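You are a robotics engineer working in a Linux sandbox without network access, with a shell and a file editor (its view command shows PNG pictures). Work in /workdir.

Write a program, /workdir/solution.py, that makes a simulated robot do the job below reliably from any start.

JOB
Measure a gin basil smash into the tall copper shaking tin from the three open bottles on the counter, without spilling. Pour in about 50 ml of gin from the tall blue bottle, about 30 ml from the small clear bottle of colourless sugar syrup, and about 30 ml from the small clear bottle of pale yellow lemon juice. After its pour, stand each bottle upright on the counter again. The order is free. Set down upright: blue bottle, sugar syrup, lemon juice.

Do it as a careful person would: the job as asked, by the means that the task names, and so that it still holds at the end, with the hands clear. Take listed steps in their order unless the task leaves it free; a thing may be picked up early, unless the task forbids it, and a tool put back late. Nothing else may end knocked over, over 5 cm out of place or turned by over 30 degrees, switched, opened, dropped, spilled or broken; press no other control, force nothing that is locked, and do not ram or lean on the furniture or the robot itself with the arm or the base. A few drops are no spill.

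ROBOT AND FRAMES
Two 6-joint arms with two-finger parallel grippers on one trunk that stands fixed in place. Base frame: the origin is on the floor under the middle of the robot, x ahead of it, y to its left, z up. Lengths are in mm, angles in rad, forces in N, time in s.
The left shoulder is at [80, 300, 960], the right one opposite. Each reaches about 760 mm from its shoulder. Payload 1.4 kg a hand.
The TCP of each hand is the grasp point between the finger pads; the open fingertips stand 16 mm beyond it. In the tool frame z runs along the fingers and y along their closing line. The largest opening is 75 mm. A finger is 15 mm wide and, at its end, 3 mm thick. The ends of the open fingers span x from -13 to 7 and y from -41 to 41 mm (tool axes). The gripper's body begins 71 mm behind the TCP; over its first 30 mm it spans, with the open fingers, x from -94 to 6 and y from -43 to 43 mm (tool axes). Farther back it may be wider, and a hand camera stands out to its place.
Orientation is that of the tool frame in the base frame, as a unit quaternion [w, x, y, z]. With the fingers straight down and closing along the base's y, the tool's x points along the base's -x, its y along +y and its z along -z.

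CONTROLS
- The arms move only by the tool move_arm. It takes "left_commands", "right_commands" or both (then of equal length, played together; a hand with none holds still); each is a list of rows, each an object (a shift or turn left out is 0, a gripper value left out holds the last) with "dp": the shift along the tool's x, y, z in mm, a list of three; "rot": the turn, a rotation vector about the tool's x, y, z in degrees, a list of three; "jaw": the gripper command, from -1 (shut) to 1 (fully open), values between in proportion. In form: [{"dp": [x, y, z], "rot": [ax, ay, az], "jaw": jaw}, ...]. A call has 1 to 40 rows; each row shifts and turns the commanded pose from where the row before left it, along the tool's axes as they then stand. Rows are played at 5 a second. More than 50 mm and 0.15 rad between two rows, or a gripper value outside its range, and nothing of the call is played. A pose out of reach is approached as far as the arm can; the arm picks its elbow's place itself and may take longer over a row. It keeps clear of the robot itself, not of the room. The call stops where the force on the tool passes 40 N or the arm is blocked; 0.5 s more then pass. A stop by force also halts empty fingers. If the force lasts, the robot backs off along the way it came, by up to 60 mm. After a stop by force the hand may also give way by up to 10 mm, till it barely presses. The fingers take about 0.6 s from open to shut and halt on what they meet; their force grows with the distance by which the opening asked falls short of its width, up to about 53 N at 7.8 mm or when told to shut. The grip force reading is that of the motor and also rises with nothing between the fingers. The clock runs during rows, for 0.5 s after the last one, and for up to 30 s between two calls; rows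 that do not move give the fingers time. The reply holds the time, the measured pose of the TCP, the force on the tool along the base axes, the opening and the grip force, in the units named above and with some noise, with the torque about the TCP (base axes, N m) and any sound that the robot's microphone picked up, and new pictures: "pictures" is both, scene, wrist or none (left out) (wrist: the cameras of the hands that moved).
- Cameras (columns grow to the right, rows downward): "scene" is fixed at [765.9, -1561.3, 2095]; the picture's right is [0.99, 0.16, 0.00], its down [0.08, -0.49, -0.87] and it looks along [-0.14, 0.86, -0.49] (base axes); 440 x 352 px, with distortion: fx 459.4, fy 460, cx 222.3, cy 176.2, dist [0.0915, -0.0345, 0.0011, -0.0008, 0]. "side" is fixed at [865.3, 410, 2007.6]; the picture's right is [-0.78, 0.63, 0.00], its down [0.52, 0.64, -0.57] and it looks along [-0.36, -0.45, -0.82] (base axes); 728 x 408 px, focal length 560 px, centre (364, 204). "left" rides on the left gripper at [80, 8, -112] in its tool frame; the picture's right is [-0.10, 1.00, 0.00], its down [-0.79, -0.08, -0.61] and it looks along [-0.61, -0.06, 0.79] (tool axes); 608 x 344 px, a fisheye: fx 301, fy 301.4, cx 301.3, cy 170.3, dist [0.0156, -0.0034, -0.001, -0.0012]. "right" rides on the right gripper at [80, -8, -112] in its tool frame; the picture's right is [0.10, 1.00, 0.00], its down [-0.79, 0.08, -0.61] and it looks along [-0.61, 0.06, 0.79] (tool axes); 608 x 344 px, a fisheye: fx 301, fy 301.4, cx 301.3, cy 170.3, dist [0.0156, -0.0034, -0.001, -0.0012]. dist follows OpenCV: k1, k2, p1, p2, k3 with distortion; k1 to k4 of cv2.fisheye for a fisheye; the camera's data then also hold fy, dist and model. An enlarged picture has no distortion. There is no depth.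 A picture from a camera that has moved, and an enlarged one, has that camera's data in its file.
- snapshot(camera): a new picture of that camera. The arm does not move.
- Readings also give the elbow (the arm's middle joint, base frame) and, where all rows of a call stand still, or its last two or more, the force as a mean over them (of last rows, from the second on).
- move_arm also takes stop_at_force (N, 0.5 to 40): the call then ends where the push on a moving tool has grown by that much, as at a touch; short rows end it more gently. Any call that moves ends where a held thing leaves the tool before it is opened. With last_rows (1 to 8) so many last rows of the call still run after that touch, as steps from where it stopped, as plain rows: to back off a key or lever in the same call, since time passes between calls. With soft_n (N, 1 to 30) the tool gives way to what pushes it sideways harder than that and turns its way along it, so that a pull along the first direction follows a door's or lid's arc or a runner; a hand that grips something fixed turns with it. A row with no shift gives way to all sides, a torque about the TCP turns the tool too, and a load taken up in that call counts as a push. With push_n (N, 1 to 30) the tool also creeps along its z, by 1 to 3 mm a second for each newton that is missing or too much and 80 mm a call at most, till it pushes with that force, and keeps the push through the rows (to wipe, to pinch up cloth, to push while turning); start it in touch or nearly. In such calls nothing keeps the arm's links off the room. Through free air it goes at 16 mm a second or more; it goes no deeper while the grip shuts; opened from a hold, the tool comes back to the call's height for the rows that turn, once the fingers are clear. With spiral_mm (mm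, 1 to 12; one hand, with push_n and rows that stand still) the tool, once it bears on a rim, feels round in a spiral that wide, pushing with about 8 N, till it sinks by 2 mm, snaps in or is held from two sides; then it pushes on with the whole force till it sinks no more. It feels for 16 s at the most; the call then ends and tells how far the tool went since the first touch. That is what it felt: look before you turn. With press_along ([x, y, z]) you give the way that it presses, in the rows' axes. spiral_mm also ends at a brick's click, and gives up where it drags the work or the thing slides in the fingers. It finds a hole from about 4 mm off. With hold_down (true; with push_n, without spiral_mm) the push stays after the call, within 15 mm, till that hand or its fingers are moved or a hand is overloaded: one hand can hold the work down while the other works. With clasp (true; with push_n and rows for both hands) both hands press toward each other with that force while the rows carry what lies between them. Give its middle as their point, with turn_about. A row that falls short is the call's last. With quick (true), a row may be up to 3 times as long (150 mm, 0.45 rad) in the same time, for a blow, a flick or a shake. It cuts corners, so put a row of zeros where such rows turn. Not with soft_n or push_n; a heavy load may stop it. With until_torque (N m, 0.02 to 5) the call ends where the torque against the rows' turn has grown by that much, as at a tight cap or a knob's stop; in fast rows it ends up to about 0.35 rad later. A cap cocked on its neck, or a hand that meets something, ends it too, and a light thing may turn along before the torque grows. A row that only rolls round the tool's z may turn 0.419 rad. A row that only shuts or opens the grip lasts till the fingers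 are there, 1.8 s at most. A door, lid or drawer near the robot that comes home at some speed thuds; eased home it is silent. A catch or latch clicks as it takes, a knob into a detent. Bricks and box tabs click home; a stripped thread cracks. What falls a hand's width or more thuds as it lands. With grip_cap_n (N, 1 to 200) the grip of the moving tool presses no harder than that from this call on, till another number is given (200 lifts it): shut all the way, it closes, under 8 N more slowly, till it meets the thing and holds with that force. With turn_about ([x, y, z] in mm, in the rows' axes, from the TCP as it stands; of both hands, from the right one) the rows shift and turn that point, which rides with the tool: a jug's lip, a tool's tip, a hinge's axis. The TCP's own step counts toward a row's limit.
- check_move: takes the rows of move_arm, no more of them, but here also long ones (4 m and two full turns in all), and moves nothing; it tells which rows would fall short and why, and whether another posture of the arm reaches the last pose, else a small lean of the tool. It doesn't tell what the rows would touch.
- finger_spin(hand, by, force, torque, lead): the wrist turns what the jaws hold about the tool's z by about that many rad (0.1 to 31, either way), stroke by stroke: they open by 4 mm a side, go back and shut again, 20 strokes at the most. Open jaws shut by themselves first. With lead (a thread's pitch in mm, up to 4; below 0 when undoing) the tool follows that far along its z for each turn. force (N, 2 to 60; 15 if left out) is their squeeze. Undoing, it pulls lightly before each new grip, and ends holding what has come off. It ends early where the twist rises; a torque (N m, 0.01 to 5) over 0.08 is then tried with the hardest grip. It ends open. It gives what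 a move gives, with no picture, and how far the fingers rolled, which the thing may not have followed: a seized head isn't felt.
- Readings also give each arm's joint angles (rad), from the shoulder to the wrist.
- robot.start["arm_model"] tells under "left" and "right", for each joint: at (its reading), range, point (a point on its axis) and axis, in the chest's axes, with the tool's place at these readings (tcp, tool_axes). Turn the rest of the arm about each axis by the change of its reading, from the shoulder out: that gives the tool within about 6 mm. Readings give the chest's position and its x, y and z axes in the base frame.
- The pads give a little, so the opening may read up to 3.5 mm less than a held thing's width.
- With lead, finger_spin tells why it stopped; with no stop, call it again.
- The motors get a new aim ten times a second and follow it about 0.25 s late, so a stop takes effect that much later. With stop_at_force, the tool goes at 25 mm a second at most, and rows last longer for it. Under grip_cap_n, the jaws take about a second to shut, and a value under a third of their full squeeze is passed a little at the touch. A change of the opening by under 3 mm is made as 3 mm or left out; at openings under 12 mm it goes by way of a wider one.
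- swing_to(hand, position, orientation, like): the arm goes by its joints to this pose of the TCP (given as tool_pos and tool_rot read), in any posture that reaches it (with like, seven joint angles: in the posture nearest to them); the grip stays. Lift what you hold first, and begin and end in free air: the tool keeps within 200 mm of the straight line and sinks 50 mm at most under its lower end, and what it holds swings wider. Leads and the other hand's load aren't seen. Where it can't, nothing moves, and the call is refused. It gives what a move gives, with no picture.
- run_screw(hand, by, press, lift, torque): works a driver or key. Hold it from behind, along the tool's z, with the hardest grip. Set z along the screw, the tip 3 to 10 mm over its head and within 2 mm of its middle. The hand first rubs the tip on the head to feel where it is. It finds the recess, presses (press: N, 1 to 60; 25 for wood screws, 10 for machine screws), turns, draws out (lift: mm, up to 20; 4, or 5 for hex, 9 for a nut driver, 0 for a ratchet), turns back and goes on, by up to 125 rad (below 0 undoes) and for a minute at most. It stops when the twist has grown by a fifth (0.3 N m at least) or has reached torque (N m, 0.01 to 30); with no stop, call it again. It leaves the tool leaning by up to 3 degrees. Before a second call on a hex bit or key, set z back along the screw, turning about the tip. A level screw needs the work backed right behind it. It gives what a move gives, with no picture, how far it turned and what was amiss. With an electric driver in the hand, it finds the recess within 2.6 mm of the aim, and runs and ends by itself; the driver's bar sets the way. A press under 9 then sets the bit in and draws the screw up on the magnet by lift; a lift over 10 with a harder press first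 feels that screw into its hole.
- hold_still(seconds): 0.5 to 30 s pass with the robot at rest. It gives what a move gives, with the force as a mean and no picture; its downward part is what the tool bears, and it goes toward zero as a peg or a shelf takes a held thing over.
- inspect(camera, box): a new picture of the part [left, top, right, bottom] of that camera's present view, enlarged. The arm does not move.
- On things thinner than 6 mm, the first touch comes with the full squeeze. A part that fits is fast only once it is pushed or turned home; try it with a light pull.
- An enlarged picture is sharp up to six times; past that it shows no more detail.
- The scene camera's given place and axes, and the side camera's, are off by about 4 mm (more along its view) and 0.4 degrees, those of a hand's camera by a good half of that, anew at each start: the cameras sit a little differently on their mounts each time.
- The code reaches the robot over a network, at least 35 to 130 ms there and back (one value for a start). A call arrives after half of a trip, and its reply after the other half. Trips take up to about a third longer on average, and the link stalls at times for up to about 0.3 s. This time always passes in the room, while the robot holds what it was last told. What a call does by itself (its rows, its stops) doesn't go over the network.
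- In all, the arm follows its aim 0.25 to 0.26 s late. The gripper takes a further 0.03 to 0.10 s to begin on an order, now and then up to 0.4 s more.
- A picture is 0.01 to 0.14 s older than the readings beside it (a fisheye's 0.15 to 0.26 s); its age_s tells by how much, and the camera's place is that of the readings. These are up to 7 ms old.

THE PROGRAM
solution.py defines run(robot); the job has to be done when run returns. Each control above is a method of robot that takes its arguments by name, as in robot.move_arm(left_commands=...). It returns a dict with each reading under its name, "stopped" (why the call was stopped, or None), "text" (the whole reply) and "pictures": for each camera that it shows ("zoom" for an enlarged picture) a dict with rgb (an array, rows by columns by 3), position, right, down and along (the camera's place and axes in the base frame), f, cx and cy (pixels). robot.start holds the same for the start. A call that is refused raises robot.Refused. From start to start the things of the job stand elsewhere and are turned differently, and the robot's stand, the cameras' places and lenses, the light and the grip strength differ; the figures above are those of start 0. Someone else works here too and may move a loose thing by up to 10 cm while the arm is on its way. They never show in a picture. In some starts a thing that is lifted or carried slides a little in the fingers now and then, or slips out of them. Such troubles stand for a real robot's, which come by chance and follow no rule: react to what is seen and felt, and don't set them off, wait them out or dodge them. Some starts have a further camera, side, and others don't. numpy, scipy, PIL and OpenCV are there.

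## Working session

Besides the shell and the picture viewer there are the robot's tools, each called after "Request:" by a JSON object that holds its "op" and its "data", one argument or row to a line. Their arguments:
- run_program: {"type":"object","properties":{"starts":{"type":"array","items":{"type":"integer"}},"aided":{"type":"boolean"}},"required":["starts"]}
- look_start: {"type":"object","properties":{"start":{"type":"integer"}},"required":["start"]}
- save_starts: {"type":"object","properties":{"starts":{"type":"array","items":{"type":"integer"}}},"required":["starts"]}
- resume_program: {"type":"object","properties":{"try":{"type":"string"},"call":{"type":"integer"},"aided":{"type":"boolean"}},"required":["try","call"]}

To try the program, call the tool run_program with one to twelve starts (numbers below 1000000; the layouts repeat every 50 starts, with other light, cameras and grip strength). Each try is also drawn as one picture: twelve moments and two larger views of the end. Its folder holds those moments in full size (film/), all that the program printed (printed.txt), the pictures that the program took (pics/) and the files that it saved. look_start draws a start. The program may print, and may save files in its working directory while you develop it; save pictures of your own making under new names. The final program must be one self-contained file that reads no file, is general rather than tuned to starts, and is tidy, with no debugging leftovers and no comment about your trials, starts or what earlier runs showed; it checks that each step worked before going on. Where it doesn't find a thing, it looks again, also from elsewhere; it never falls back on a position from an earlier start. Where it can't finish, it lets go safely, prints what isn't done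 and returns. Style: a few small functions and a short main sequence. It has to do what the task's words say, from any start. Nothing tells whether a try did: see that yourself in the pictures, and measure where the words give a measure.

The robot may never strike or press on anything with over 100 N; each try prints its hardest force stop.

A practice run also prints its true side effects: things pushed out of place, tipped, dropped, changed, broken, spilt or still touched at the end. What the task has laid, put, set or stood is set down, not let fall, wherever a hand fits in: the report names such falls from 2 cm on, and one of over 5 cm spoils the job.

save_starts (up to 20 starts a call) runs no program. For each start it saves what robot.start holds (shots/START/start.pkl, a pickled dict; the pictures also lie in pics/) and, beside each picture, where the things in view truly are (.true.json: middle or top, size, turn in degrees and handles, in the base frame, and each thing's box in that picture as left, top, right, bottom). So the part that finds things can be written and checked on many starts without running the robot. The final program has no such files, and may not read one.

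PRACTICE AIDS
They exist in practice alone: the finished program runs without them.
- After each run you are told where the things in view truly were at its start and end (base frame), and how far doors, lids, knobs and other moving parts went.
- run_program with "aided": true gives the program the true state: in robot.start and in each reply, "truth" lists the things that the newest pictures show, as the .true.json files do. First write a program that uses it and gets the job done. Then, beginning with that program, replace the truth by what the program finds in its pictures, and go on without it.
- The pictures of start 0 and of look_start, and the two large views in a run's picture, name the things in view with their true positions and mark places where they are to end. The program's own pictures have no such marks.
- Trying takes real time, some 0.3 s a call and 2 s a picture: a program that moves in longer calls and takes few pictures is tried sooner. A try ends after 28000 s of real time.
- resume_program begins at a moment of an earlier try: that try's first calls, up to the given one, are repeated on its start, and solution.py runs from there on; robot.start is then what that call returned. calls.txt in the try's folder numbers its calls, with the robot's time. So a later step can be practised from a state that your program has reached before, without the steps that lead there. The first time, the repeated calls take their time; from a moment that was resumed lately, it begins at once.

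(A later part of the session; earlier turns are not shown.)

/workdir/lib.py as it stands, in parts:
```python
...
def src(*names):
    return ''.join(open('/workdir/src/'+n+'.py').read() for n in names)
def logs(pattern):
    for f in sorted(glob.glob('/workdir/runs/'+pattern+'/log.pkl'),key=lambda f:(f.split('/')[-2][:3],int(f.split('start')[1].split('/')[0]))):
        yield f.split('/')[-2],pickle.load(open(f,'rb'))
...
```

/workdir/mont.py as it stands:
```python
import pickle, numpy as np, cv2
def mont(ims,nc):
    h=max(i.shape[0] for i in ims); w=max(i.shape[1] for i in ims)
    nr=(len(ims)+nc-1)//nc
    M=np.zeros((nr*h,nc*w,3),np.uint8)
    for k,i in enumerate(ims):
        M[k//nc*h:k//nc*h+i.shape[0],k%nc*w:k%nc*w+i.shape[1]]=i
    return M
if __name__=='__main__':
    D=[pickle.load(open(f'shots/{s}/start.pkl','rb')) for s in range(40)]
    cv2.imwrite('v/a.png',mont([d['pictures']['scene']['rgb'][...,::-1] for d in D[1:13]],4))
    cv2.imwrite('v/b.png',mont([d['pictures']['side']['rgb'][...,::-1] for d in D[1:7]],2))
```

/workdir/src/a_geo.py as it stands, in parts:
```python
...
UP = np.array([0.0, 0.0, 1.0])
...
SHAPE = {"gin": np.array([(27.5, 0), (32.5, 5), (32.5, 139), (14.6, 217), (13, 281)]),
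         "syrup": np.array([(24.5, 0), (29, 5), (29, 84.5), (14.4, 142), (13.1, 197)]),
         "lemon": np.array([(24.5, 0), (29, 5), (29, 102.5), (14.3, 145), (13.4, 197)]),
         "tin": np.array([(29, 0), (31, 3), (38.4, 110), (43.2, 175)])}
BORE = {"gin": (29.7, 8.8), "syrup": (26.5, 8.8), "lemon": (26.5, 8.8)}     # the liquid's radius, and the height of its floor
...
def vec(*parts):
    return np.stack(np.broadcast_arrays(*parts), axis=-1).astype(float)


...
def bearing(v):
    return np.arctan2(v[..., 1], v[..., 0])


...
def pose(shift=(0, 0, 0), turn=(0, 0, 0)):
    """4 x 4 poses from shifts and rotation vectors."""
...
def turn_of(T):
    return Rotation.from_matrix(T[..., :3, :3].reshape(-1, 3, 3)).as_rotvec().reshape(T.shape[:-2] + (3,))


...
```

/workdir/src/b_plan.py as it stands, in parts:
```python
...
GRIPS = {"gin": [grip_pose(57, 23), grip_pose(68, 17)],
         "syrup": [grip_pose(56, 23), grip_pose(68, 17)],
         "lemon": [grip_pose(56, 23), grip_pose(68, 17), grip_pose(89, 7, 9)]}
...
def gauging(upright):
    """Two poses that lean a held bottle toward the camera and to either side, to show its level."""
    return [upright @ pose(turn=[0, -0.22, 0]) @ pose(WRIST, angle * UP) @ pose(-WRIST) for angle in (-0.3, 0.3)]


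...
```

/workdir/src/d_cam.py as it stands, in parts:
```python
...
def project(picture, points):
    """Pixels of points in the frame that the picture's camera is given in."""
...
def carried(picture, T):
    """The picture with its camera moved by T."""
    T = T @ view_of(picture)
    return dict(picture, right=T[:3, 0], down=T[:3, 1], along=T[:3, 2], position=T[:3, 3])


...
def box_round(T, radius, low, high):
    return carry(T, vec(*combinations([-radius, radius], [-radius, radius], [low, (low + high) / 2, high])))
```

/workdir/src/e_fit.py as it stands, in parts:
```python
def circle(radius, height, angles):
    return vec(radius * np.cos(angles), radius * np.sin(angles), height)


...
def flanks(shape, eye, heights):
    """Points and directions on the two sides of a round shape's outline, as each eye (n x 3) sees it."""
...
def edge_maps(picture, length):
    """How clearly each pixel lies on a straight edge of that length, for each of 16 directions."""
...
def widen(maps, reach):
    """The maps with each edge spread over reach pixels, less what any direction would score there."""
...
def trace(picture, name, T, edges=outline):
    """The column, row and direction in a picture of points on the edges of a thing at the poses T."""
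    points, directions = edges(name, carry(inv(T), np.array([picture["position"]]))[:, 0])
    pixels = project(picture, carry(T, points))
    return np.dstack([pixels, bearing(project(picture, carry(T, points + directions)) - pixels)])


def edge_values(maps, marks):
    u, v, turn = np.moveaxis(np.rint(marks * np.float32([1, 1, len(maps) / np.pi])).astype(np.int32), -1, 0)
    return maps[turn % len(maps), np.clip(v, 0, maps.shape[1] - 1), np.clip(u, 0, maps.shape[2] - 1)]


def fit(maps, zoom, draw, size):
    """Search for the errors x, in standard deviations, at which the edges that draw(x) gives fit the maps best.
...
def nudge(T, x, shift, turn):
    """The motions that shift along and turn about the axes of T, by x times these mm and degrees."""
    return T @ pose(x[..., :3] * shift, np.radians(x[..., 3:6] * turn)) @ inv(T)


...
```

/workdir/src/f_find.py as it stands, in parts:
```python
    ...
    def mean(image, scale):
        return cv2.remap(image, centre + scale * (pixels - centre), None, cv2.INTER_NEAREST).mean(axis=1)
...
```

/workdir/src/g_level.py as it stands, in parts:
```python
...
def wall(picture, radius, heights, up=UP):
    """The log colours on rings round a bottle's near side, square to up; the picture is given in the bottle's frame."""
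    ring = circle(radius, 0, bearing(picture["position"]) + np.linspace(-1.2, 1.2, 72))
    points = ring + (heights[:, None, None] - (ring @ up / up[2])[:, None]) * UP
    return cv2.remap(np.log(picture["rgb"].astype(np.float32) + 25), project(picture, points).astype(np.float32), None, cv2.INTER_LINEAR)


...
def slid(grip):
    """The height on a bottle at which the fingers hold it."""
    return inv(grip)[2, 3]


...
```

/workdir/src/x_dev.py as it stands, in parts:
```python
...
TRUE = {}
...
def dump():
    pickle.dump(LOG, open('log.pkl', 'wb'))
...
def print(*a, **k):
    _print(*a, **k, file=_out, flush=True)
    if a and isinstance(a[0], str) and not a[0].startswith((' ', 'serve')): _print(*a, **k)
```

```bash
cd /workdir && cat > t17.py <<'EOF'
from lib import *
from multiprocessing import Pool
cv2.setNumThreads(1)
DIAG=[]
exec(src('a_geo','b_plan','d_cam','e_fit','g_level'))
def job(a):
    n,L=a; R=[]
    for i,e in enumerate([e for e in L if e['tag']=='level']):
        name,g=e['name'],e['grip']
        z=np.mean([SHAPE[name][-1,1]/2-(inv(t['tool']@g)@(t['centre']+[1]))[2] for t in e['truths'] if 'centre' in t])
        H=np.arange(-8,24,.2); F=[]
        for r in (SHAPE[name][0,0],BORE[name][0]):
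            W=[wall(carried(p,inv(g)),r,H) for p in e['pictures']]
            F.append(W)
        R.append(dict(n=n[4:],name=name,side=e['side'][0],i=i,slid=slid(g),z=z,F=np.array(F),level=e['level']))
    return R
if __name__=='__main__':
    R=sum(Pool(2).map(job,[a for a in logs('03[89]*')],1),[])
    pickle.dump(R,open('t17.pkl','wb'))
EOF
time python3 t17.py && cat > t18.py <<'EOF'
from lib import *
R=pickle.load(open('t17.pkl','rb')); H=np.arange(-8,24,.2)
def sc(strip,name):
    step=np.gradient(cv2.GaussianBlur(strip,(0,0),0.7,sigmaY=2),axis=0)
    if name=='lemon': step=step@np.float32([[.2,0,1.5],[.2,0,1.5],[.2,0,-3]])
    along=np.linalg.norm(cv2.blur(step,(15,1)),axis=2)
    return ((along/np.sqrt(cv2.blur((step**2).sum(axis=2),(15,21))+2e-5))**3).mean(axis=1)
last=None
for r in sorted(R,key=lambda r:r['name']):
    if r['n']=='start10' and r['i']>8: continue
    k=(r['name'],r['n'],r['side'])
    if k!=last: print('\n',*k,end=': '); last=k
    base=np.mean([sc(w,r['name']) for w in r['F'][0]],axis=0)[np.abs(H+.3)<1.3].max()
    floor=np.mean([sc(w,r['name']) for w in r['F'][1]],axis=0)[np.abs(H-8.8)<1.3].max()
    print('%.0f %.1f/%.1f z%.0f;'%(r['slid'],base,floor,r['z']),end=' ')
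EOF
python3 t18.py
```

```text
 gin start5 r: 60 0.7/2.7 z-5; 60 0.8/2.4 z-4; 61 0.8/2.6 z-5; 61 0.7/2.4 z-5; 61 0.6/2.5 z-5; 61 0.5/2.7 z-5; 
 gin start9 l: 59 0.3/3.3 z-1; 59 0.2/3.6 z-1; 59 0.2/4.4 z-1; 60 0.2/3.5 z-2; 60 0.3/3.9 z-1; 
 gin start1 l: 56 3.0/3.6 z4; 56 3.1/3.4 z3; 56 3.1/2.9 z4; 56 2.3/2.6 z3; 59 2.2/3.3 z4; 65 3.7/4.0 z3; 69 2.2/0.3 z11; 
 gin start2 l: 57 4.0/2.1 z5; 60 5.1/3.3 z4; 60 6.2/3.3 z4; 61 5.1/2.3 z3; 60 4.8/2.2 z3; 
 gin start3 l: 55 1.4/3.6 z6; 55 1.4/3.0 z6; 66 1.5/3.3 z6; 58 2.0/3.8 z5; 58 1.5/3.3 z5; 65 4.1/0.4 z12; 
 gin start4 r: 56 3.8/2.4 z5; 56 6.5/3.9 z5; 56 6.0/3.5 z5; 56 6.1/3.4 z5; 56 7.0/3.7 z5; 
 gin start6 l: 55 7.0/0.9 z6; 55 7.3/1.1 z6; 55 8.2/0.7 z6; 55 6.7/0.8 z6; 55 8.0/1.0 z6; 55 8.4/1.1 z5; 
 gin start7 l: 54 7.4/0.9 z6; 54 7.9/0.9 z5; 54 4.2/0.7 z6; 57 7.7/1.0 z5; 57 7.5/1.0 z5; 59 3.6/1.4 z9; 
 gin start7 r: 57 0.1/0.3 z76; 
 gin start7 l: 55 6.3/0.9 z5; 
 gin start8 r: 54 4.7/2.6 z5; 54 4.3/2.4 z5; 54 7.2/3.0 z5; 
 gin start10 r: 61 0.1/0.1 z57; 66 1.7/0.2 z63; 
 gin start10 l: 52 2.8/2.2 z0; 52 3.3/0.9 z-0; 
 gin start10 r: 59 5.2/1.5 z1; 57 6.4/0.7 z0; 57 3.7/0.6 z1; 57 6.4/1.4 z1; 56 6.4/2.1 z1; 
 gin start11 r: 57 3.6/2.3 z4; 58 2.3/1.9 z4; 58 4.5/2.2 z4; 58 4.0/1.7 z4; 58 4.9/2.0 z4; 58 4.0/1.8 z4; 
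 gin start12 r: 56 3.5/3.1 z7; 56 5.6/2.9 z8; 56 5.3/3.1 z8; 56 6.1/3.6 z7; 56 4.6/3.0 z7; 56 7.0/4.0 z7; 
 gin start13 r: 56 4.2/3.6 z3; 56 3.2/2.3 z3; 56 4.5/3.2 z3; 56 4.9/3.4 z3; 56 4.7/3.1 z3; 57 4.8/3.7 z3; 
 gin start14 l: 56 5.7/0.9 z5; 56 4.2/1.0 z6; 56 6.3/0.9 z5; 56 6.7/0.7 z5; 
 lemon start5 l: 59 0.3/0.2 z-2; 55 1.4/3.9 z4; 59 0.4/0.8 z-0; 60 0.4/0.6 z-1; 60 0.4/1.2 z-1; 60 0.4/1.0 z-1; 60 0.4/0.9 z-1; 60 0.4/1.1 z-1; 60 0.3/1.3 z-1; 
 lemon start9 l: 57 1.0/3.9 z-1; 57 0.9/4.5 z-1; 57 0.6/4.0 z-1; 57 0.6/3.4 z-1; 57 0.6/3.9 z-1; 57 0.5/3.2 z-1; 57 0.6/3.2 z-1; 55 0.2/3.6 z-0; 
 lemon start1 l: 55 3.0/6.6 z1; 55 2.8/6.4 z0; 56 3.3/7.1 z1; 56 2.8/7.0 z0; 
 lemon start2 l: 60 2.3/6.3 z0; 66 1.8/5.8 z1; 57 1.5/5.1 z1; 61 2.6/5.8 z1; 61 2.6/6.1 z0; 
 lemon start3 l: 59 1.5/6.0 z2; 61 1.5/5.6 z1; 61 1.1/5.4 z1; 61 1.3/5.9 z1; 
 lemon start4 l: 54 0.7/6.3 z-4; 56 0.6/5.4 z-4; 54 0.3/5.4 z-4; 54 0.6/5.4 z-4; 56 0.6/5.5 z-4; 56 1.2/3.2 z-4; 57 0.6/5.3 z-4; 57 1.4/3.8 z-5; 65 2.8/6.2 z-5; 
 lemon start6 r: 57 2.9/7.3 z5; 56 2.5/7.2 z5; 56 2.7/6.9 z4; 56 2.6/6.1 z4; 
 lemon start7 l: 52 2.4/6.2 z-1; 51 2.1/6.1 z-1; 57 0.9/4.6 z-1; 61 2.8/5.0 z-0; 66 2.1/5.0 z-0; 
 lemon start8 l: 56 1.5/5.7 z4; 57 1.3/3.6 z3; 59 1.8/4.2 z3; 67 2.1/4.2 z3; 
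 lemon start11 r: 55 6.8/7.7 z-0; 56 6.6/7.4 z-1; 56 6.2/7.2 z-1; 55 6.5/7.1 z-1; 
 lemon start12 l: 55 2.2/5.7 z3; 55 1.9/5.5 z3; 55 1.7/5.5 z3; 55 1.3/5.7 z3; 
 lemon start13 l: 53 3.2/5.6 z-3; 57 4.4/7.0 z-4; 56 3.5/5.4 z-3; 56 4.6/6.8 z-3; 
 lemon start14 l: 67 2.4/4.3 z2; 67 2.8/5.2 z3; 67 3.3/5.8 z2; 67 3.3/5.7 z3; 
 syrup start5 r: 63 0.4/6.6 z-9; 63 0.4/7.3 z-9; 63 0.5/5.3 z-8; 62 0.4/3.6 z-8; 63 0.4/5.9 z-9; 63 0.3/6.4 z-9; 
 syrup start9 l: 53 0.5/1.1 z-0; 53 0.7/0.8 z-0; 53 0.7/1.3 z0; 53 0.4/1.8 z1; 53 0.4/1.6 z1; 53 0.4/1.3 z-0; 
 syrup start1 r: 54 6.7/4.9 z1; 55 8.2/6.2 z1; 57 5.7/4.3 z1; 59 4.8/3.7 z2; 
 syrup start2 l: 52 0.7/2.5 z-0; 52 0.4/2.5 z-0; 52 0.4/2.9 z-0; 52 0.4/2.9 z-0; 
 syrup start3 r: 54 10.0/6.9 z4; 55 10.0/7.1 z3; 56 9.8/6.9 z3; 55 9.8/6.9 z3; 55 8.8/6.2 z3; 
 syrup start4 r: 63 3.7/5.4 z3; 68 1.2/7.5 z3; 56 4.8/3.9 z4; 62 6.8/6.5 z4; 61 8.0/7.6 z3; 
 syrup start6 r: 56 2.3/4.5 z5; 56 2.5/4.7 z5; 56 2.6/6.5 z5; 56 2.6/6.4 z5; 
 syrup start7 r: 56 6.4/6.9 z2; 56 6.1/5.8 z2; 57 5.3/5.8 z2; 60 5.1/5.6 z2; 
 syrup start8 r: 52 0.5/1.4 z2; 53 0.5/1.4 z2; 53 0.5/1.3 z2; 59 2.6/1.1 z2; 
 syrup start11 r: 58 8.7/8.2 z-1; 59 4.4/6.5 z-1; 58 6.6/7.6 z-1; 58 6.8/7.2 z-1; 58 6.3/6.8 z-1; 57 7.0/6.4 z-0; 
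 syrup start12 l: 49 1.0/1.4 z4; 49 0.6/1.1 z3; 49 0.7/1.2 z3; 49 0.8/1.2 z4; 
 syrup start13 r: 61 1.0/1.5 z33; 59 6.5/6.3 z0; 64 3.7/4.8 z0; 62 4.8/4.6 z-0; 59 3.9/3.3 z-3; 62 6.0/5.3 z-0; 56 4.4/4.1 z-1; 58 2.1/1.9 z37; 57 4.0/3.7 z-1; 57 4.6/4.5 z-1; 57 5.5/5.7 z-1; 
 syrup start14 r: 56 5.6/5.1 z1; 56 5.6/4.6 z1; 55 8.4/7.2 z2; 56 8.0/7.0 z1; 
real	0m6.575s
user	0m4.652s
sys	0m5.036s
```

```bash
cd /workdir && cat > src/g_level.py <<'EOF'


# ---------------------------------------------------------------- reading a held bottle

LEVELS = np.arange(6, 115, 0.2)


def wall(picture, radius, heights, up=UP):
    """The log colours on rings round a bottle's near side, square to up; the picture is given in the bottle's frame."""
    ring = circle(radius, 0, bearing(picture["position"]) + np.linspace(-1.2, 1.2, 72))
    points = ring + (heights[:, None, None] - (ring @ up / up[2])[:, None]) * UP
    return cv2.remap(np.log(picture["rgb"].astype(np.float32) + 25), project(picture, points).astype(np.float32), None, cv2.INTER_LINEAR)


def level_scores(picture, name, up=UP):
    """How clearly a picture shows an edge of the liquid at each level."""
    step = np.gradient(cv2.GaussianBlur(wall(picture, BORE[name][0], LEVELS, up), (0, 0), 0.7, sigmaY=2), axis=0)
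    if name == "lemon":
        step = step @ np.float32([[0.2, 1.5], [0.2, 1.5], [0.2, -3]])
    along = norm(cv2.blur(step, (15, 1)), axis=2)
    return ((along / np.sqrt(cv2.blur((step ** 2).sum(axis=2), (15, 21)) + 2e-5)) ** 3).mean(axis=1)


def slid(grip):
    """The height on a bottle at which the fingers hold it."""
    return inv(grip)[2, 3]


def foot_shows(picture, name):
    """Whether the gin bottle's blue begins at its foot, or the floor of the liquid is plain; the picture is given in the bottle's frame."""
    blue = wall(picture, SHAPE[name][0, 0], np.array([-2, -1.2, 1.2, 2])) @ [-1, 0, 1]
    floor = level_scores(picture, name)[np.abs(LEVELS - BORE[name][1]) < 1.3].max()
    print('    foot %.2f %.1f' % (np.median(blue[2:] - blue[:2]), floor), end='')  # dev
    return np.median(blue[2:] - blue[:2]) > 0.12 or floor > (1.5 if name == "gin" else 0.6)


def fit_held(pictures, name, grip, fresh):
    """The held bottle's frame in the tool frame, and whether its foot shows; if that has slid out of view, its sides tell how far."""
    def posed(x):
        return nudge(grip @ pose(slid(grip) * UP), x, [3, 2.5, 4] if fresh else [0.8, 0.5, 4], [1 if fresh else 0.3, 2.5, 0]) @ grip @ pose(-2 * UP)
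    def sides(name, eye):
        return flanks(SHAPE[name], eye, np.arange(1, SHAPE[name][-1, 1], 2))
    maps, slides = np.mean([edge_maps(picture, 8) for picture in pictures], axis=0), np.arange(0, 90, 2)
    x, _, weight = fit(maps, pictures[0]["f"] / 125, lambda x: trace(pictures[0], name, posed(x), close_outline), 6)
    lower = posed(inv(np.eye(6) + weight) @ weight @ x) @ pose(vec(0, 0, -slides))
    scores = edge_values(widen(maps, 2), trace(pictures[0], name, lower, sides)).sum(axis=1) - 0.05 * slides
    print('    gain %.1f at %d' % (scores.max() - scores[0], slides[scores.argmax()]), end='')  # dev
    if scores.max() > scores[0] + 7:
        return lower[scores.argmax()], False
    seen = any([foot_shows(carried(picture, inv(lower[0])), name) for picture in pictures])
    return lower[0 if seen else 5], seen


def gauge(hand, upright, fresh=False):
    """The ml in the held bottle; 0 if its level is hidden, and None if it has slid too far to tell."""
    name, pictures, ups = hand.held, [], []
    truths = []  # dev
    for T in gauging(upright):
        hand.swing(T)
        pictures.append(hand.look(box_round(GRIPS[name][0], 34, -20, 130), wait=2))
        ups.append(hand.measured()[2, :3])
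        truths.append(dict(TRUE.get(name, {}), tool=hand.measured()))  # dev
    before = hand.grip  # dev
    hand.grip, seen = fit_held(pictures, name, hand.grip, fresh)
    scores = np.array([sum(level_scores(carried(picture, inv(hand.grip)), name, up @ hand.grip[:3, :3] + [0, lean, 0]) for picture, up in zip(pictures, ups))
                       for lean in np.linspace(-0.06, 0.06, 7)]).max(axis=0) * (LEVELS > 16)
    level = LEVELS[scores.argmax()]
    LOG.append(dict(tag='level', name=name, side=hand.side, pictures=pictures, ups=ups, grip=hand.grip, before=before, fresh=fresh, level=level, t=hand.reply['t'], truths=truths))  # dev
    print('\n  level %.1f score %.2f/%.2f seen %d' % (level, scores.max() / 2, scores[np.abs(LEVELS - level) > 3].max() / 2, seen), inv(hand.grip)[:3, 3], np.degrees(turn_of(inv(GRIPS[name][0]) @ hand.grip)), [round(float(SHAPE[name][-1, 1] / 2 - (inv(t['tool'] @ hand.grip) @ (t['centre'] + [1]))[2]), 1) for t in truths if 'centre' in t])  # dev
    plain = scores.max() > 1.7 * scores[np.abs(LEVELS - level) > 3].max()
    return plain * np.pi * BORE[name][0] ** 2 * (level - BORE[name][1]) / 1000 if seen else None
EOF
cat > t19.py <<'EOF'
from lib import *
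from multiprocessing import Pool
import io,contextlib
cv2.setNumThreads(1)
exec(src('a_geo','b_plan','d_cam','e_fit','g_level'))
LOG=[];TRUE={}
class H:
    def swing(s,T): s.k+=1
    def look(s,*a,**k): return s.e['pictures'][s.k]
    def measured(s): return s.e['truths'][s.k]['tool']
def job(a):
    n,L=a; o=''; last=None
    for i,e in enumerate([e for e in L if e['tag']=='level']):
        if n.endswith('t10') and i>8: break
        h=H(); h.e=e; h.k=-1; h.held=e['name']; h.side=e['side']; h.reply={'t':0}
        h.grip=e['before'] if e['fresh'] else g
        b=io.StringIO()
        with contextlib.redirect_stdout(b): v=gauge(h,np.eye(4),e['fresh'])
        g=h.grip
        z=np.mean([SHAPE[h.held][-1,1]/2-(inv(t['tool']@g)@(t['centre']+[1]))[2] for t in e['truths'] if 'centre' in t])
        t=b.getvalue().replace('\n',' ').split(); 
        k=t.index('level'); a,c=map(float,t[k+3].split('/'))
        o+='%s %s %d %s v=%s z%.0f @%.0f r%.1f (old %.1f) %s\n'%(n,e['name'],i,'F' if e['fresh'] else ' ',None if v is None else round(v),z,slid(g),a/c,e['level'],' '.join(t[:k+4]))
    return o
if __name__=='__main__':
    open('t19.txt','w').write(''.join(Pool(2).map(job,[a for a in logs(sys.argv[1])],1)))
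EOF
time python3 t19.py '03[89]*'; wc -l t19.txt; grep -E 'v=(None|0) |r1\.|r2\.[0-2]' t19.txt
```

```text
217 t19.txt
038_start5 lemon 12 F v=0 z3 @55 r1.6 (old 61.6) gain 2.7 at 4 foot 0.02 0.6 foot 0.03 1.6 level 64.6 score 1.32/0.84
038_start5 lemon 13 F v=0 z5 @53 r1.2 (old 55.8) gain 0.0 at 0 foot 0.01 6.2 foot 0.03 7.8 level 54.6 score 0.93/0.75
038_start5 lemon 14 F v=0 z6 @53 r1.7 (old 58.2) gain 0.0 at 2 foot -0.01 5.0 foot 0.02 7.5 level 52.2 score 2.08/1.26
039_start1 gin 6   v=None z3 @77 r6.3 (old 48.0) gain 7.7 at 8 level 56.0 score 6.25/0.99
039_start1 lemon 11 F v=108 z1 @55 r1.9 (old 58.8) gain 0.0 at 0 foot -0.01 5.6 foot -0.01 7.8 level 57.8 score 1.91/1.03
039_start2 gin 1   v=214 z4 @60 r2.2 (old 86.2) gain 0.0 at 0 foot 0.44 4.8 foot 0.41 2.4 level 86.0 score 2.46/1.11
039_start2 gin 3   v=185 z3 @61 r2.0 (old 76.4) gain 0.0 at 0 foot 0.42 4.1 foot 0.40 1.4 level 75.6 score 2.46/1.25
039_start2 gin 4   v=0 z3 @60 r1.6 (old 72.0) gain 0.0 at 0 foot 0.41 3.9 foot 0.40 1.3 level 73.0 score 2.19/1.35
039_start2 syrup 6   v=109 z-0 @52 r2.2 (old 58.4) gain 0.0 at 0 foot -0.04 2.3 foot 0.03 3.6 level 58.4 score 3.39/1.56
039_start3 gin 5   v=None z2 @75 r7.8 (old 53.8) gain 4.3 at 20 foot 0.11 0.2 foot 0.08 0.7 level 63.8 score 5.90/0.76
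039_start3 syrup 10 F v=0 z4 @54 r1.5 (old 50.8) gain 0.0 at 0 foot 0.03 8.3 foot 0.02 6.8 level 50.8 score 1.34/0.90
039_start4 lemon 10 F v=0 z-4 @54 r1.3 (old 56.6) gain 0.0 at 0 foot 0.05 6.7 foot -0.03 6.0 level 21.6 score 1.09/0.87
039_start4 lemon 11 F v=0 z-4 @56 r1.0 (old 58.2) gain 0.0 at 0 foot -0.00 5.2 foot -0.01 5.8 level 76.2 score 0.82/0.82
039_start4 lemon 13   v=0 z-4 @54 r1.1 (old 57.0) gain 0.0 at 0 foot 0.06 5.4 foot -0.02 6.4 level 57.6 score 0.85/0.80
039_start4 lemon 14 F v=108 z-4 @56 r1.9 (old 57.8) gain 0.0 at 0 foot 0.01 5.5 foot -0.02 5.4 level 57.8 score 1.41/0.73
039_start4 lemon 15 F v=106 z-4 @56 r2.2 (old 57.0) gain 0.0 at 0 foot 0.02 5.2 foot 0.02 6.2 level 56.8 score 1.93/0.88
039_start4 lemon 17   v=91 z-5 @57 r2.1 (old 50.2) gain 0.0 at 0 foot 0.02 5.1 foot 0.03 5.8 level 50.0 score 1.74/0.83
039_start6 lemon 10 F v=0 z5 @57 r1.7 (old 50.4) gain 0.0 at 0 foot -0.01 7.7 foot 0.01 8.2 level 49.0 score 1.34/0.81
039_start7 gin 2   v=198 z6 @54 r1.7 (old 80.4) gain 0.1 at 2 foot 0.44 1.3 foot 0.10 0.9 level 80.4 score 2.25/1.29
039_start7 gin 5   v=0 z9 @59 r1.2 (old 72.4) gain 0.5 at 8 foot 0.44 2.3 foot -0.11 1.2 level 72.0 score 1.79/1.50
039_start7 gin 6 F v=None z2 @131 r2.8 (old 102.6) gain 36.4 at 74 level 72.4 score 4.57/1.66
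039_start10 gin 0 F v=None z1 @117 r4.6 (old 24.6) gain 24.3 at 56 level 80.6 score 8.07/1.75
039_start10 gin 1   v=None z-0 @128 r1.8 (old 107.6) gain 0.0 at 0 foot 0.00 0.0 foot 0.00 0.0 level 58.6 score 1.05/0.59
039_start10 gin 3   v=0 z-0 @52 r1.1 (old 57.0) gain 0.0 at 0 foot 0.33 0.6 foot 0.03 1.7 level 108.2 score 0.70/0.66
039_start10 gin 4 F v=0 z1 @59 r1.1 (old 122.6) gain 0.0 at 0 foot 0.16 1.2 foot 0.12 2.5 level 62.2 score 0.53/0.48
039_start10 gin 5 F v=0 z0 @57 r1.3 (old 123.4) gain 0.0 at 0 foot 0.14 0.3 foot 0.12 1.2 level 100.6 score 0.48/0.37
039_start10 gin 6 F v=0 z1 @57 r1.4 (old 123.4) gain 0.0 at 0 foot 0.15 0.9 foot 0.14 1.0 level 62.6 score 0.60/0.44
039_start10 gin 7 F v=0 z1 @57 r1.2 (old 63.4) gain 0.0 at 0 foot 0.15 1.6 foot 0.12 1.3 level 63.2 score 0.54/0.45
039_start10 gin 8 F v=0 z1 @56 r1.0 (old 120.0) gain 0.0 at 0 foot 0.13 1.8 foot 0.11 2.5 level 61.2 score 0.43/0.43
039_start11 lemon 7   v=86 z-1 @56 r2.0 (old 48.0) gain 0.0 at 0 foot -0.00 8.2 foot -0.01 7.5 level 47.6 score 1.77/0.88
039_start11 syrup 10 F v=0 z-1 @58 r1.0 (old 93.0) gain 0.0 at 0 foot 0.02 10.0 foot -0.02 6.4 level 93.0 score 1.00/0.96
039_start11 syrup 11 F v=0 z-1 @59 r1.0 (old 65.0) gain 0.0 at 0 foot 0.03 8.5 foot -0.02 6.1 level 63.0 score 1.25/1.22
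039_start12 syrup 10 F v=116 z4 @49 r2.1 (old 61.6) gain 0.0 at 0 foot -0.04 1.3 foot 0.02 1.6 level 61.4 score 2.47/1.15
039_start13 syrup 6 F v=None z-3 @97 r1.8 (old 47.8) gain 30.9 at 36 level 24.4 score 1.95/1.06
039_start13 lemon 9   v=71 z-3 @56 r1.8 (old 41.2) gain 0.0 at 0 foot 0.01 5.9 foot -0.07 8.1 level 41.2 score 2.69/1.46
039_start13 syrup 12   v=0 z0 @64 r1.2 (old 45.2) gain 0.0 at 0 foot 0.03 5.9 foot 0.02 5.8 level 45.0 score 1.18/0.97
039_start13 syrup 13 F v=0 z-0 @62 r1.3 (old 45.0) gain 0.0 at 0 foot 0.04 6.4 foot 0.04 6.3 level 44.8 score 1.15/0.87
039_start13 syrup 14 F v=0 z-3 @59 r1.3 (old 49.8) gain 0.0 at 0 foot -0.00 0.8 foot 0.04 6.5 level 49.8 score 1.34/1.04
039_start13 syrup 15 F v=0 z-0 @62 r1.3 (old 44.6) gain 0.0 at 0 foot 0.03 5.3 foot 0.02 5.3 level 44.6 score 1.33/0.99
039_start13 syrup 16 F v=0 z-1 @56 r1.1 (old 83.4) gain 0.0 at 0 foot 0.04 7.3 foot 0.04 6.2 level 83.4 score 1.11/1.03
039_start13 syrup 17 F v=None z-3 @98 r1.3 (old 107.6) gain 29.5 at 40 level 48.6 score 2.24/1.75
039_start14 lemon 8 F v=90 z2 @67 r1.8 (old 49.8) gain 0.0 at 0 foot 0.00 6.7 foot 0.00 5.7 level 49.4 score 1.46/0.83
real	6m32.039s
user	11m53.268s
sys	0m39.607s
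```

```bash
cd /workdir && python3 - <<'EOF'
import re
last=None
rows=[l.split() for l in open('t19.txt')]
for name in ('gin','syrup','lemon'):
  for l in open('t19.txt'):
    w=l.split()
    if w[1]!=name: continue
    if (w[0],name)!=last: print('\n',name,w[0][9:],end=': '); last=(w[0],name)
    old=float(re.search(r'old (\S+)\)',l).group(1)); new=float(re.search(r'level (\S+)',l).group(1)); r=re.search(r' r(\S+)',l).group(1)
    print('%s%.1f(%+.1f r%s)'%('|' if w[3]=='F' else '',new,new-old,r),end=' ')
EOF
```

```text
 gin 5: |71.6(-6.8 r6.7) 71.6(-6.8 r6.6) 65.4(-6.8 r7.9) 61.2(-6.8 r7.3) 57.0(-6.8 r7.1) 54.0(-6.8 r9.1) 
 gin 9: |91.6(-7.8 r2.5) 87.2(-7.4 r3.0) 81.2(-8.0 r4.6) 76.4(-7.6 r3.8) 74.6(-7.4 r3.5) 
 gin 1: |74.0(+0.2 r5.6) 72.4(+0.0 r5.6) 68.4(+0.0 r6.8) 62.8(+0.2 r4.0) 60.6(+0.0 r5.7) 59.8(+0.0 r9.2) 56.0(+8.0 r6.3) 
 gin 2: |91.4(+0.0 r3.6) 86.0(-0.2 r2.2) 78.2(+0.0 r4.1) 75.6(-0.8 r2.0) 73.0(+1.0 r1.6) 
 gin 3: |77.8(+0.0 r5.3) 77.8(+0.0 r8.2) 74.2(+0.2 r5.6) |74.2(+0.0 r8.3) 63.0(+0.0 r4.9) 63.8(+10.0 r7.8) 
 gin 4: |71.6(-0.4 r4.1) 71.6(+0.0 r7.1) 65.0(+0.0 r10.9) 58.2(+0.0 r8.4) 54.4(+0.0 r9.8) 
 gin 6: |86.0(+0.2 r3.5) 77.8(+0.0 r4.1) 71.6(+0.0 r4.4) 70.2(+0.2 r3.9) 69.2(+0.0 r4.8) 66.4(+0.0 r2.5) 
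 gin 7: |89.0(+0.0 r3.7) 85.6(+0.0 r3.5) 80.4(+0.0 r1.7) 75.0(+0.0 r3.3) 72.2(+0.0 r3.0) 72.0(-0.4 r1.2) |72.4(-30.2 r2.8) |71.0(+0.2 r3.2) 
 gin 8: |82.4(+0.0 r2.6) 69.0(+0.0 r3.8) 62.2(+0.0 r6.3) 
 gin 10: |80.6(+56.0 r4.6) 58.6(-49.0 r1.8) |16.0(+0.4 r5.0) 108.2(+51.2 r1.1) |62.2(-60.4 r1.1) |100.6(-22.8 r1.3) |62.6(-60.8 r1.4) |63.2(-0.2 r1.2) |61.2(-58.8 r1.0) 
 gin 11: |75.2(+0.0 r4.7) 70.6(+0.0 r4.0) 64.2(-0.2 r5.0) 61.4(-0.4 r4.1) 58.4(-0.2 r4.7) 57.6(+0.0 r5.2) 
 gin 12: |72.4(+0.0 r3.3) 67.0(+0.0 r3.9) 62.4(+0.0 r3.8) 59.8(+0.0 r4.1) 56.6(+0.0 r3.8) 54.6(+0.0 r4.0) 
 gin 13: |85.0(+0.0 r5.6) 86.0(+0.0 r5.2) 80.0(+0.0 r7.1) 73.2(+0.0 r6.9) 68.8(+0.0 r6.6) 66.0(+0.0 r6.4) 
 gin 14: |83.4(+0.0 r2.5) 74.8(+0.0 r3.1) 68.8(+0.2 r3.1) 63.6(+0.0 r3.5) 
 syrup 5: |50.8(-8.8 r3.5) 51.0(-8.8 r3.6) 49.2(-9.2 r3.2) 43.0(-9.6 r2.7) 40.4(-9.0 r3.5) 37.4(-8.4 r4.2) 
 syrup 9: |52.8(+0.8 r3.6) 53.4(+1.4 r3.0) 48.8(+0.6 r3.5) 44.0(+0.8 r4.3) 40.8(+1.0 r4.4) 39.4(+1.6 r4.2) 
 syrup 1: |52.2(+0.0 r6.1) 51.4(-0.2 r6.4) 44.4(+0.0 r3.8) 39.2(+0.0 r4.9) 
 syrup 2: |65.0(+0.0 r3.1) 58.4(+0.0 r2.2) 54.8(+0.8 r2.6) 52.2(+0.0 r3.6) 
 syrup 3: |50.8(+0.0 r1.5) |50.8(-0.4 r2.5) 46.8(+0.0 r2.4) 42.2(+0.0 r3.1) 37.0(-0.4 r2.3) 
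 syrup 4: |61.8(+0.0 r4.6) 56.4(+0.0 r5.7) |57.6(+0.2 r3.1) 53.0(+0.0 r5.7) 47.6(+0.0 r6.3) 
 syrup 6: |59.6(+0.0 r3.4) 54.0(+0.0 r2.6) 50.0(-0.2 r2.4) 44.8(+0.0 r5.0) 
 syrup 7: |63.8(+0.0 r5.6) 58.8(+0.0 r4.7) 54.6(-0.2 r5.1) 50.0(+0.0 r4.1) 
 syrup 8: |55.6(+0.2 r3.4) 47.8(+0.0 r2.5) 45.0(+0.0 r2.7) 42.6(+0.0 r4.1) 
 syrup 11: |93.0(+0.0 r1.0) |63.0(-2.0 r1.0) |62.0(+0.0 r3.8) 55.0(+0.0 r3.3) 52.0(+0.0 r4.5) 48.4(+0.0 r3.1) 
 syrup 12: |61.4(-0.2 r2.1) 53.8(+0.2 r3.6) 50.6(+0.0 r4.2) 48.0(+0.0 r3.3) 
 syrup 13: |24.4(-23.4 r1.8) |50.2(+0.2 r2.3) 45.0(-0.2 r1.2) |44.8(-0.2 r1.3) |49.8(+0.0 r1.3) |44.6(+0.0 r1.3) |83.4(+0.0 r1.1) |48.6(-59.0 r1.3) |45.6(-0.6 r2.5) 39.0(+0.0 r3.7) 36.8(+0.2 r3.3) 
 syrup 14: |61.6(+0.2 r3.3) 54.0(+0.0 r4.4) 50.0(-0.6 r2.8) 47.6(+0.2 r3.8) 
 lemon 5: |64.6(+3.0 r1.6) |54.6(-1.2 r1.2) |52.2(-6.0 r1.7) |52.8(-6.6 r3.3) 53.2(-6.4 r3.9) 49.8(-6.2 r3.8) 45.4(-6.6 r4.1) 42.8(-6.2 r4.4) 39.4(-6.4 r5.3) 
 lemon 9: |51.2(+1.2 r6.5) 51.4(+1.2 r6.4) 47.4(+1.0 r6.5) 43.2(+1.2 r4.8) 39.8(+1.2 r5.4) 37.2(+1.4 r4.5) |37.2(+1.6 r4.9) |35.8(+1.4 r5.5) 
 lemon 1: |57.8(-1.0 r1.9) 52.6(+0.2 r2.3) 49.0(+0.0 r2.4) 46.6(+0.6 r2.4) 
 lemon 2: |54.2(+0.2 r4.5) 48.6(+0.0 r6.5) |48.6(+0.0 r6.6) 43.2(-0.2 r5.6) 41.4(+0.2 r6.9) 
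 lemon 3: |62.8(+0.0 r4.0) 56.8(+0.0 r3.9) 52.8(+0.2 r4.5) 48.4(-0.2 r4.8) 
 lemon 4: |21.6(-35.0 r1.3) |76.2(+18.0 r1.0) |62.2(+0.0 r2.3) 57.6(+0.6 r1.1) |57.8(+0.0 r1.9) |56.8(-0.2 r2.2) 52.0(+0.0 r2.8) 50.0(-0.2 r2.1) 49.2(+0.0 r4.3) 
 lemon 6: |49.0(-1.4 r1.7) |49.2(+0.0 r7.6) 40.2(+0.0 r7.7) 35.0(+0.0 r5.6) 
 lemon 7: |63.8(+0.0 r4.4) 58.6(+0.0 r5.5) 54.0(+0.0 r3.2) 52.4(-0.2 r4.0) 50.4(+0.2 r3.5) 
 lemon 8: |56.0(+0.0 r3.4) 50.4(-0.2 r2.9) 45.2(-0.8 r2.8) 40.0(+0.4 r3.3) 
 lemon 11: |52.8(-0.2 r3.1) 47.6(-0.4 r2.0) 42.2(-0.2 r2.8) 38.6(+0.0 r4.5) 
 lemon 12: |63.2(-0.4 r4.3) 56.6(-0.2 r3.4) 51.4(+0.0 r4.9) 50.4(+0.0 r3.1) 
 lemon 13: |52.0(+0.2 r3.0) 44.6(+0.2 r3.6) 41.2(+0.0 r1.8) 38.0(+0.0 r2.6) 
 lemon 14: |49.4(-0.4 r1.8) |49.2(+0.2 r5.4) 40.4(+0.2 r5.4) 35.8(+0.0 r5.9) 
```

```bash
cd /workdir && python3 - <<'EOF'
from lib import *
for n,L in logs('039_start6'):
    for e in L:
        t=e.get('true',{}).get('tin')
        print(e['tag'],e.get('name'),e.get('t'),t and (t['centre'],{k:v for k,v in t.items() if 'turn' in k or 'yaw' in k}))
EOF
cat runs/039_start6/dev.txt | cut -c1-200; ls runs/039_start6
```

```text
survey None None ([716.0, -72.0, 1028.0], {'yaw': -73.0})
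stand gin None ([716.0, -72.0, 1028.0], {'yaw': -73.0})
near gin None ([716.0, -72.0, 1028.0], {'yaw': -73.0})
level gin 85.8 None
tip gin None ([716.0, -72.0, 1028.0], {'yaw': -73.0})
level gin 107.5 None
tip gin None ([716.0, -72.0, 1028.0], {'yaw': -73.0})
level gin 129.2 None
tip gin None ([716.0, -72.0, 1028.0], {'yaw': -73.0})
level gin 150.5 None
tip gin None ([716.0, -72.0, 1028.0], {'yaw': -73.0})
level gin 172.2 None
tip gin None ([716.0, -72.0, 1028.0], {'yaw': -73.0})
level gin 193.8 None
stand gin None ([716.0, -72.0, 1028.0], {'yaw': -73.0})
stand syrup None ([716.0, -72.0, 1028.0], {'yaw': -73.0})
near syrup None ([716.0, -72.0, 1028.0], {'yaw': -73.0})
level syrup 251.0 None
tip syrup None ([716.0, -72.0, 1028.0], {'yaw': -73.0})
level syrup 273.4 None
tip syrup None ([715.0, -72.0, 1028.0], {'yaw': -76.0})
level syrup 296.1 None
tip syrup None ([716.0, -70.0, 1028.0], {'yaw': -82.0})
level syrup 319.0 None
stand syrup None ([719.0, -72.0, 1028.0], {'yaw': -84.0})
stand lemon None ([719.0, -72.0, 1028.0], {'yaw': -84.0})
near lemon None ([719.0, -72.0, 1028.0], {'yaw': -84.0})
stand lemon None ([719.0, -72.0, 1028.0], {'yaw': -84.0})
stand lemon None ([719.0, -72.0, 1028.0], {'yaw': -84.0})
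near lemon None ([719.0, -72.0, 1028.0], {'yaw': -84.0})
level lemon 425.0 None
stand lemon None ([719.0, -72.0, 1028.0], {'yaw': -84.0})
stand lemon None ([719.0, -72.0, 1028.0], {'yaw': -84.0})
near lemon None ([719.0, -72.0, 1028.0], {'yaw': -84.0})
level lemon 474.0 None
tip lemon None ([719.0, -72.0, 1028.0], {'yaw': -84.0})
level lemon 495.8 None
tip lemon None ([719.0, -72.0, 1028.0], {'yaw': -84.0})
level lemon 517.8 None
stand lemon None ([719.0, -72.0, 1028.0], {'yaw': -84.0})
  find gin 1.31 0.98
  find tin 1.12 0.89
   aligned 0.48 [ 0.   0.2 -1.4 -0.1  0.  -0.5]
   aligned 0.53 [-0.  -0.1  1.3  1.  -0.7 -0.6]
   aligned 0.26 [-0.3  0.1 -1.3  1.1  0.3 -0.3]
   aligned 0.39 [-1.1 -0.3 -0.9 -0.2  0.5 -1.2]
   aligned 0.39 [ 0.5 -1.  -0.6  1.3 -0.4 -0.1]
   aligned 0.34 [1.1 0.6 0.5 1.3 0.2 1.6]
  find lemon 0.64 0.34
  find syrup 0.35 0.16
   sight left ['gin', 'tin', 'lemon', 'syrup'] 0.26 |x| 1.7
   sight left ['gin', 'tin', 'lemon', 'syrup'] 0.28 |x| 1.8
   sight right ['gin', 'tin', 'lemon', 'syrup'] 0.32 |x| 2.3
   sight right ['gin', 'tin', 'lemon', 'syrup'] 0.34 |x| 2.2
  errors {'gin': array([-7.5,  1.2]), 'syrup': array([-4.7, -1.7]), 'lemon': array([-7.5,  1.6]), 'tin': array([-7.2, -0.6])} [ 0.5 -0.   0.1  2.4  0.7 -0.3  0.2  0.2  0.4  3.4  1.4  1. ]
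serve gin left 18 57 t 14.4
   sight left ['gin'] 0.48 |x| 0.9
  look gin left [ 1.5 -0.3] err [-6.  1.] [ 0.6 -0.   0.3  2.4  0.7 -0.1]
   sight left ['gin'] 0.57 |x| 2.2
  look gin left [ 0.5 -0.7] err [-5.5  0.3] [ 0.6 -0.   0.4  2.2  0.8 -0.2]
  gap 64.4
  lip [-14.6  -6.5 220. ] 90.0 tin err [-7.6 -0.6]
   held 0.51 [ 2.3 -0.   0.9 -1.2  0.9  0. ] [  7.3  44.3 117.4   2.2   4.2   0. ]
  level 85.8 score 1.38/0.68 lean -1 [-2.   0.1 54.7] [-0.8  1.2 -0. ] [5.5, 6.9]
   tin 1.12 1.12
   held 0.51 [ 1.7 -0.3  0.4 -1.1  0.3  0. ] [  0.5   1.8 113.3   0.2   3.9   0. ]
  level 77.8 score 1.41/0.74 lean 0 [-2.3  0.2 54.6] [-0.9  1.5 -0. ] [4.8, 6.6]
  TIP gin vol 213.4 over 0.27 offset -1.50 got 22.2
   tin 1.12 1.12
   held 0.51 [ 2.2  0.2  0.4 -0.8  0.3  0. ] [  0.5   1.7 118.1   0.2   4.1   0. ]
  level 71.6 score 1.51/0.71 lean 0 [-2.6  0.1 54.7] [-0.9  1.7 -0. ] [5.1, 6.8]
  TIP gin vol 191.2 over 0.04 offset -1.18 got 17.2
   tin 1.12 1.12
   held 0.50 [ 1.3 -0.   0.4 -0.5  0.3  0. ] [  0.4   1.7 119.    0.2   4.4   0. ]
  level 70.0 score 1.41/0.78 lean 0 [-2.8  0.1 54.9] [-0.9  2.  -0. ] [5.4, 6.1]
  TIP gin vol 174.0 over -0.26 offset -1.20 got 4.4
   tin 1.12 1.12
   held 0.50 [ 1.3 -0.4  0.5 -0.5  0.2  0. ] [  0.4   1.7 124.6   0.2   4.5   0. ]
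  level 69.2 score 1.46/0.69 lean 0 [-2.9  0.2 54.9] [-0.9  2.3 -0. ] [5.0, 6.1]
  TIP gin vol 169.6 over -0.14 offset -0.82 got 2.2
   tin 1.12 1.12
   held 0.50 [ 1.1 -0.3  0.5 -0.4 -0.2  0. ] [  0.4   1.7 119.4   0.2   4.1   0. ]
  level 66.4 score 1.22/0.74 lean 0 [-3.1  0.3 54.8] [-1.   1.8 -0. ] [4.9, 5.8]
  TIP gin vol 167.4 over 0.01 offset -0.52 got 7.8
 put gin [0. 0.]
   sight left ['gin'] 0.46 |x| 0.5
  look gin left [-0.2 -0.3] err [-4.7  1.9] [ 0.6 -0.   0.4  2.2  0.8 -0.2]
serve syrup right 19 56 t 27.3
   sight right ['syrup'] 0.52 |x| 2.5
  look syrup right [-10.5  -0.8] err [-15.4  -2.4] [0.1 0.3 0.4 3.4 1.4 0.7]
   sight right ['syrup'] 0.41 |x| 1.2
  look syrup right [4.8 1.4] err [-10.6  -1. ] [0.  0.2 0.6 3.4 1.3 0.7]
  gap 54.4
  lip [ -7.6  14.1 257. ] -90.0 tin err [-8.1 -0.8]
   held 0.43 [-2.8 -0.5  0.6  0.1 -0.3  0. ] [  7.9  49.1 106.4   2.    3.    0. ]
  level 59.6 score 1.52/0.71 lean 0 [ 9.7  1.1 56. ] [ 0.  -0.1  0. ] [4.8, 5.3]
   tin 1.13 1.13
   LONG 41 40
   held 0.43 [-1.6 -1.   0.6 -0.6  0.   0. ] [  0.6   2.  118.9   0.2   3.1   0. ]
  level 54.0 score 1.50/0.76 lean 0 [ 9.9  1.4 55.8] [-0.   0.2  0. ] [4.4, 5.4]
  TIP syrup vol 112.1 over 4.58 offset 1.50 got 12.4
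   tin 1.11 1.11
   LONG 41 40
   held 0.42 [-1.1  0.4  0.5 -0.2 -0.1  0. ] [  0.5   1.9 106.3   0.2   2.8   0. ]
  level 50.2 score 1.46/0.81 lean 0 [10.1  1.3 55.9] [-0.   0.2 -0. ] [5.2, 5.3]
  TIP syrup vol 99.7 over 4.40 offset 2.16 got 8.4
   tin 1.11 1.11
   LONG 41 40
   held 0.43 [-1.2 -0.   0.6 -0.6 -0.3  0. ] [  0.6   1.9 130.5   0.2   3.    0. ]
  level 44.8 score 1.80/0.80 lean 0 [10.3  1.3 55.6] [-0.1 -0.   0. ] [4.7, 5.2]
  TIP syrup vol 91.3 over 4.56 offset 2.46 got 11.9
 put syrup [0. 0.]
   sight right ['syrup'] 0.51 |x| 2.6
  look syrup right [-0.9  2.4] err [-15.5  -3.6] [-0.1  0.2  0.5  3.4  1.3  0.6]
serve lemon left -25 56 t 220.4
   sight left ['lemon'] 0.53 |x| 1.7
  look lemon left [1.2 0.2] err [-7.3  1.2] [ 0.6  0.   0.4  2.2  0.8 -0.2]
   sight left ['lemon'] 0.47 |x| 1.3
  look lemon left [0.1 0.3] err [-7.2  1.4] [ 0.5  0.1  0.4  2.2  0.8 -0.2]
  gap 55.9
 put lemon [-151.8 -115.4]
   LONG 59 40
   sight left ['lemon'] 0.54 |x| 1.0
  look lemon left [-1.7 -2.9] err [-5.7  4.1] [ 0.6  0.2  0.4  2.2  0.9 -0.2]
serve lemon right 19 56 t 342.9
   sight right ['lemon'] 0.60 |x| 1.9
  look lemon right [-9.3 -7.8] err [-15.   -3.8] [-0.1  0.3  0.5  3.4  1.3  0.5]
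   sight right ['lemon'] 0.49 |x| 0.8
  look lemon right [-1.5 -1.5] err [-16.5  -5.2] [-0.1  0.4  0.4  3.4  1.3  0.5]
  gap 55.9
  lip [ -9.7  12.7 257. ] -90.0 tin err [-10.3  -1. ]
   held 0.52 [-0.6  0.   0.3  0.6  0.4  0. ] [  7.9  40.7 156.    2.1   3.5   0. ]
  level 50.4 score 0.89/0.75 lean -2 [ 4.3 -0.1 56.8] [0.4 0.7 0. ] [5.8, 3.3]
 put lemon [0. 0.]
   sight right ['lemon'] 0.59 |x| 3.1
  look lemon right [ 0.9 -0.4] err [-13.6  -2.6] [-0.1  0.5  0.1  3.8  1.3  0.3]
serve lemon right 19 56 t 441.8
   sight right ['lemon'] 0.56 |x| 2.3
  look lemon right [-1.2 -4.4] err [-14.8  -7. ] [-0.1  0.6  0.1  3.7  1.3  0.3]
   sight right ['lemon'] 0.47 |x| 2.2
  look lemon right [-1.2 -0.6] err [-16.   -7.6] [-0.1  0.6  0.1  3.7  1.4  0.3]
  gap 57.0
  lip [ -7.6  14.1 257. ] -90.0 tin err [-11.4  -0.9]
   held 0.46 [-0.3 -0.3  0.6 -0.7 -0.   0. ] [  6.   34.8 125.3   1.5   2.8   0. ]
  level 49.2 score 1.36/0.76 lean 0 [ 3.5  0.8 55.7] [-0.4  0.1 -0. ] [5.2, 5.0]
   tin 1.11 1.11
   held 0.47 [ 0.3 -0.2  0.5 -0.5 -0.   0. ] [  0.5   1.4 137.7   0.1   3.2   0. ]
  level 40.2 score 1.39/0.74 lean 0 [ 3.4  0.9 55.7] [-0.4 -0.   0. ] [4.3, 4.6]
  TIP lemon vol 89.1 over 4.41 offset 1.20 got 19.9
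   tin 1.09 1.09
   held 0.46 [-0.8 -1.   0.5 -0.8 -0.1  0. ] [  0.4   1.4 140.2   0.1   3.1   0. ]
  level 35.0 score 1.24/0.81 lean -1 [ 3.5  1.2 55.7] [-0.5 -0.2  0. ] [3.9, 4.7]
  TIP lemon vol 69.3 over 3.35 offset 0.97 got 11.5
 put lemon [0. 0.]
   sight right ['lemon'] 0.59 |x| 2.1
  look lemon right [-1.5  1.9] err [-14.5  -6.7] [-0.1  0.6  0.1  3.7  1.4  0.3]
 cpu 143.39904781
gin: 54 of 50 ml poured 
syrup: 33 of 30 ml poured 
lemon: 31 of 30 ml poured 
calls.txt
dev.txt
film
film.png
log.pkl
pics
printed.txt
solution.py
```

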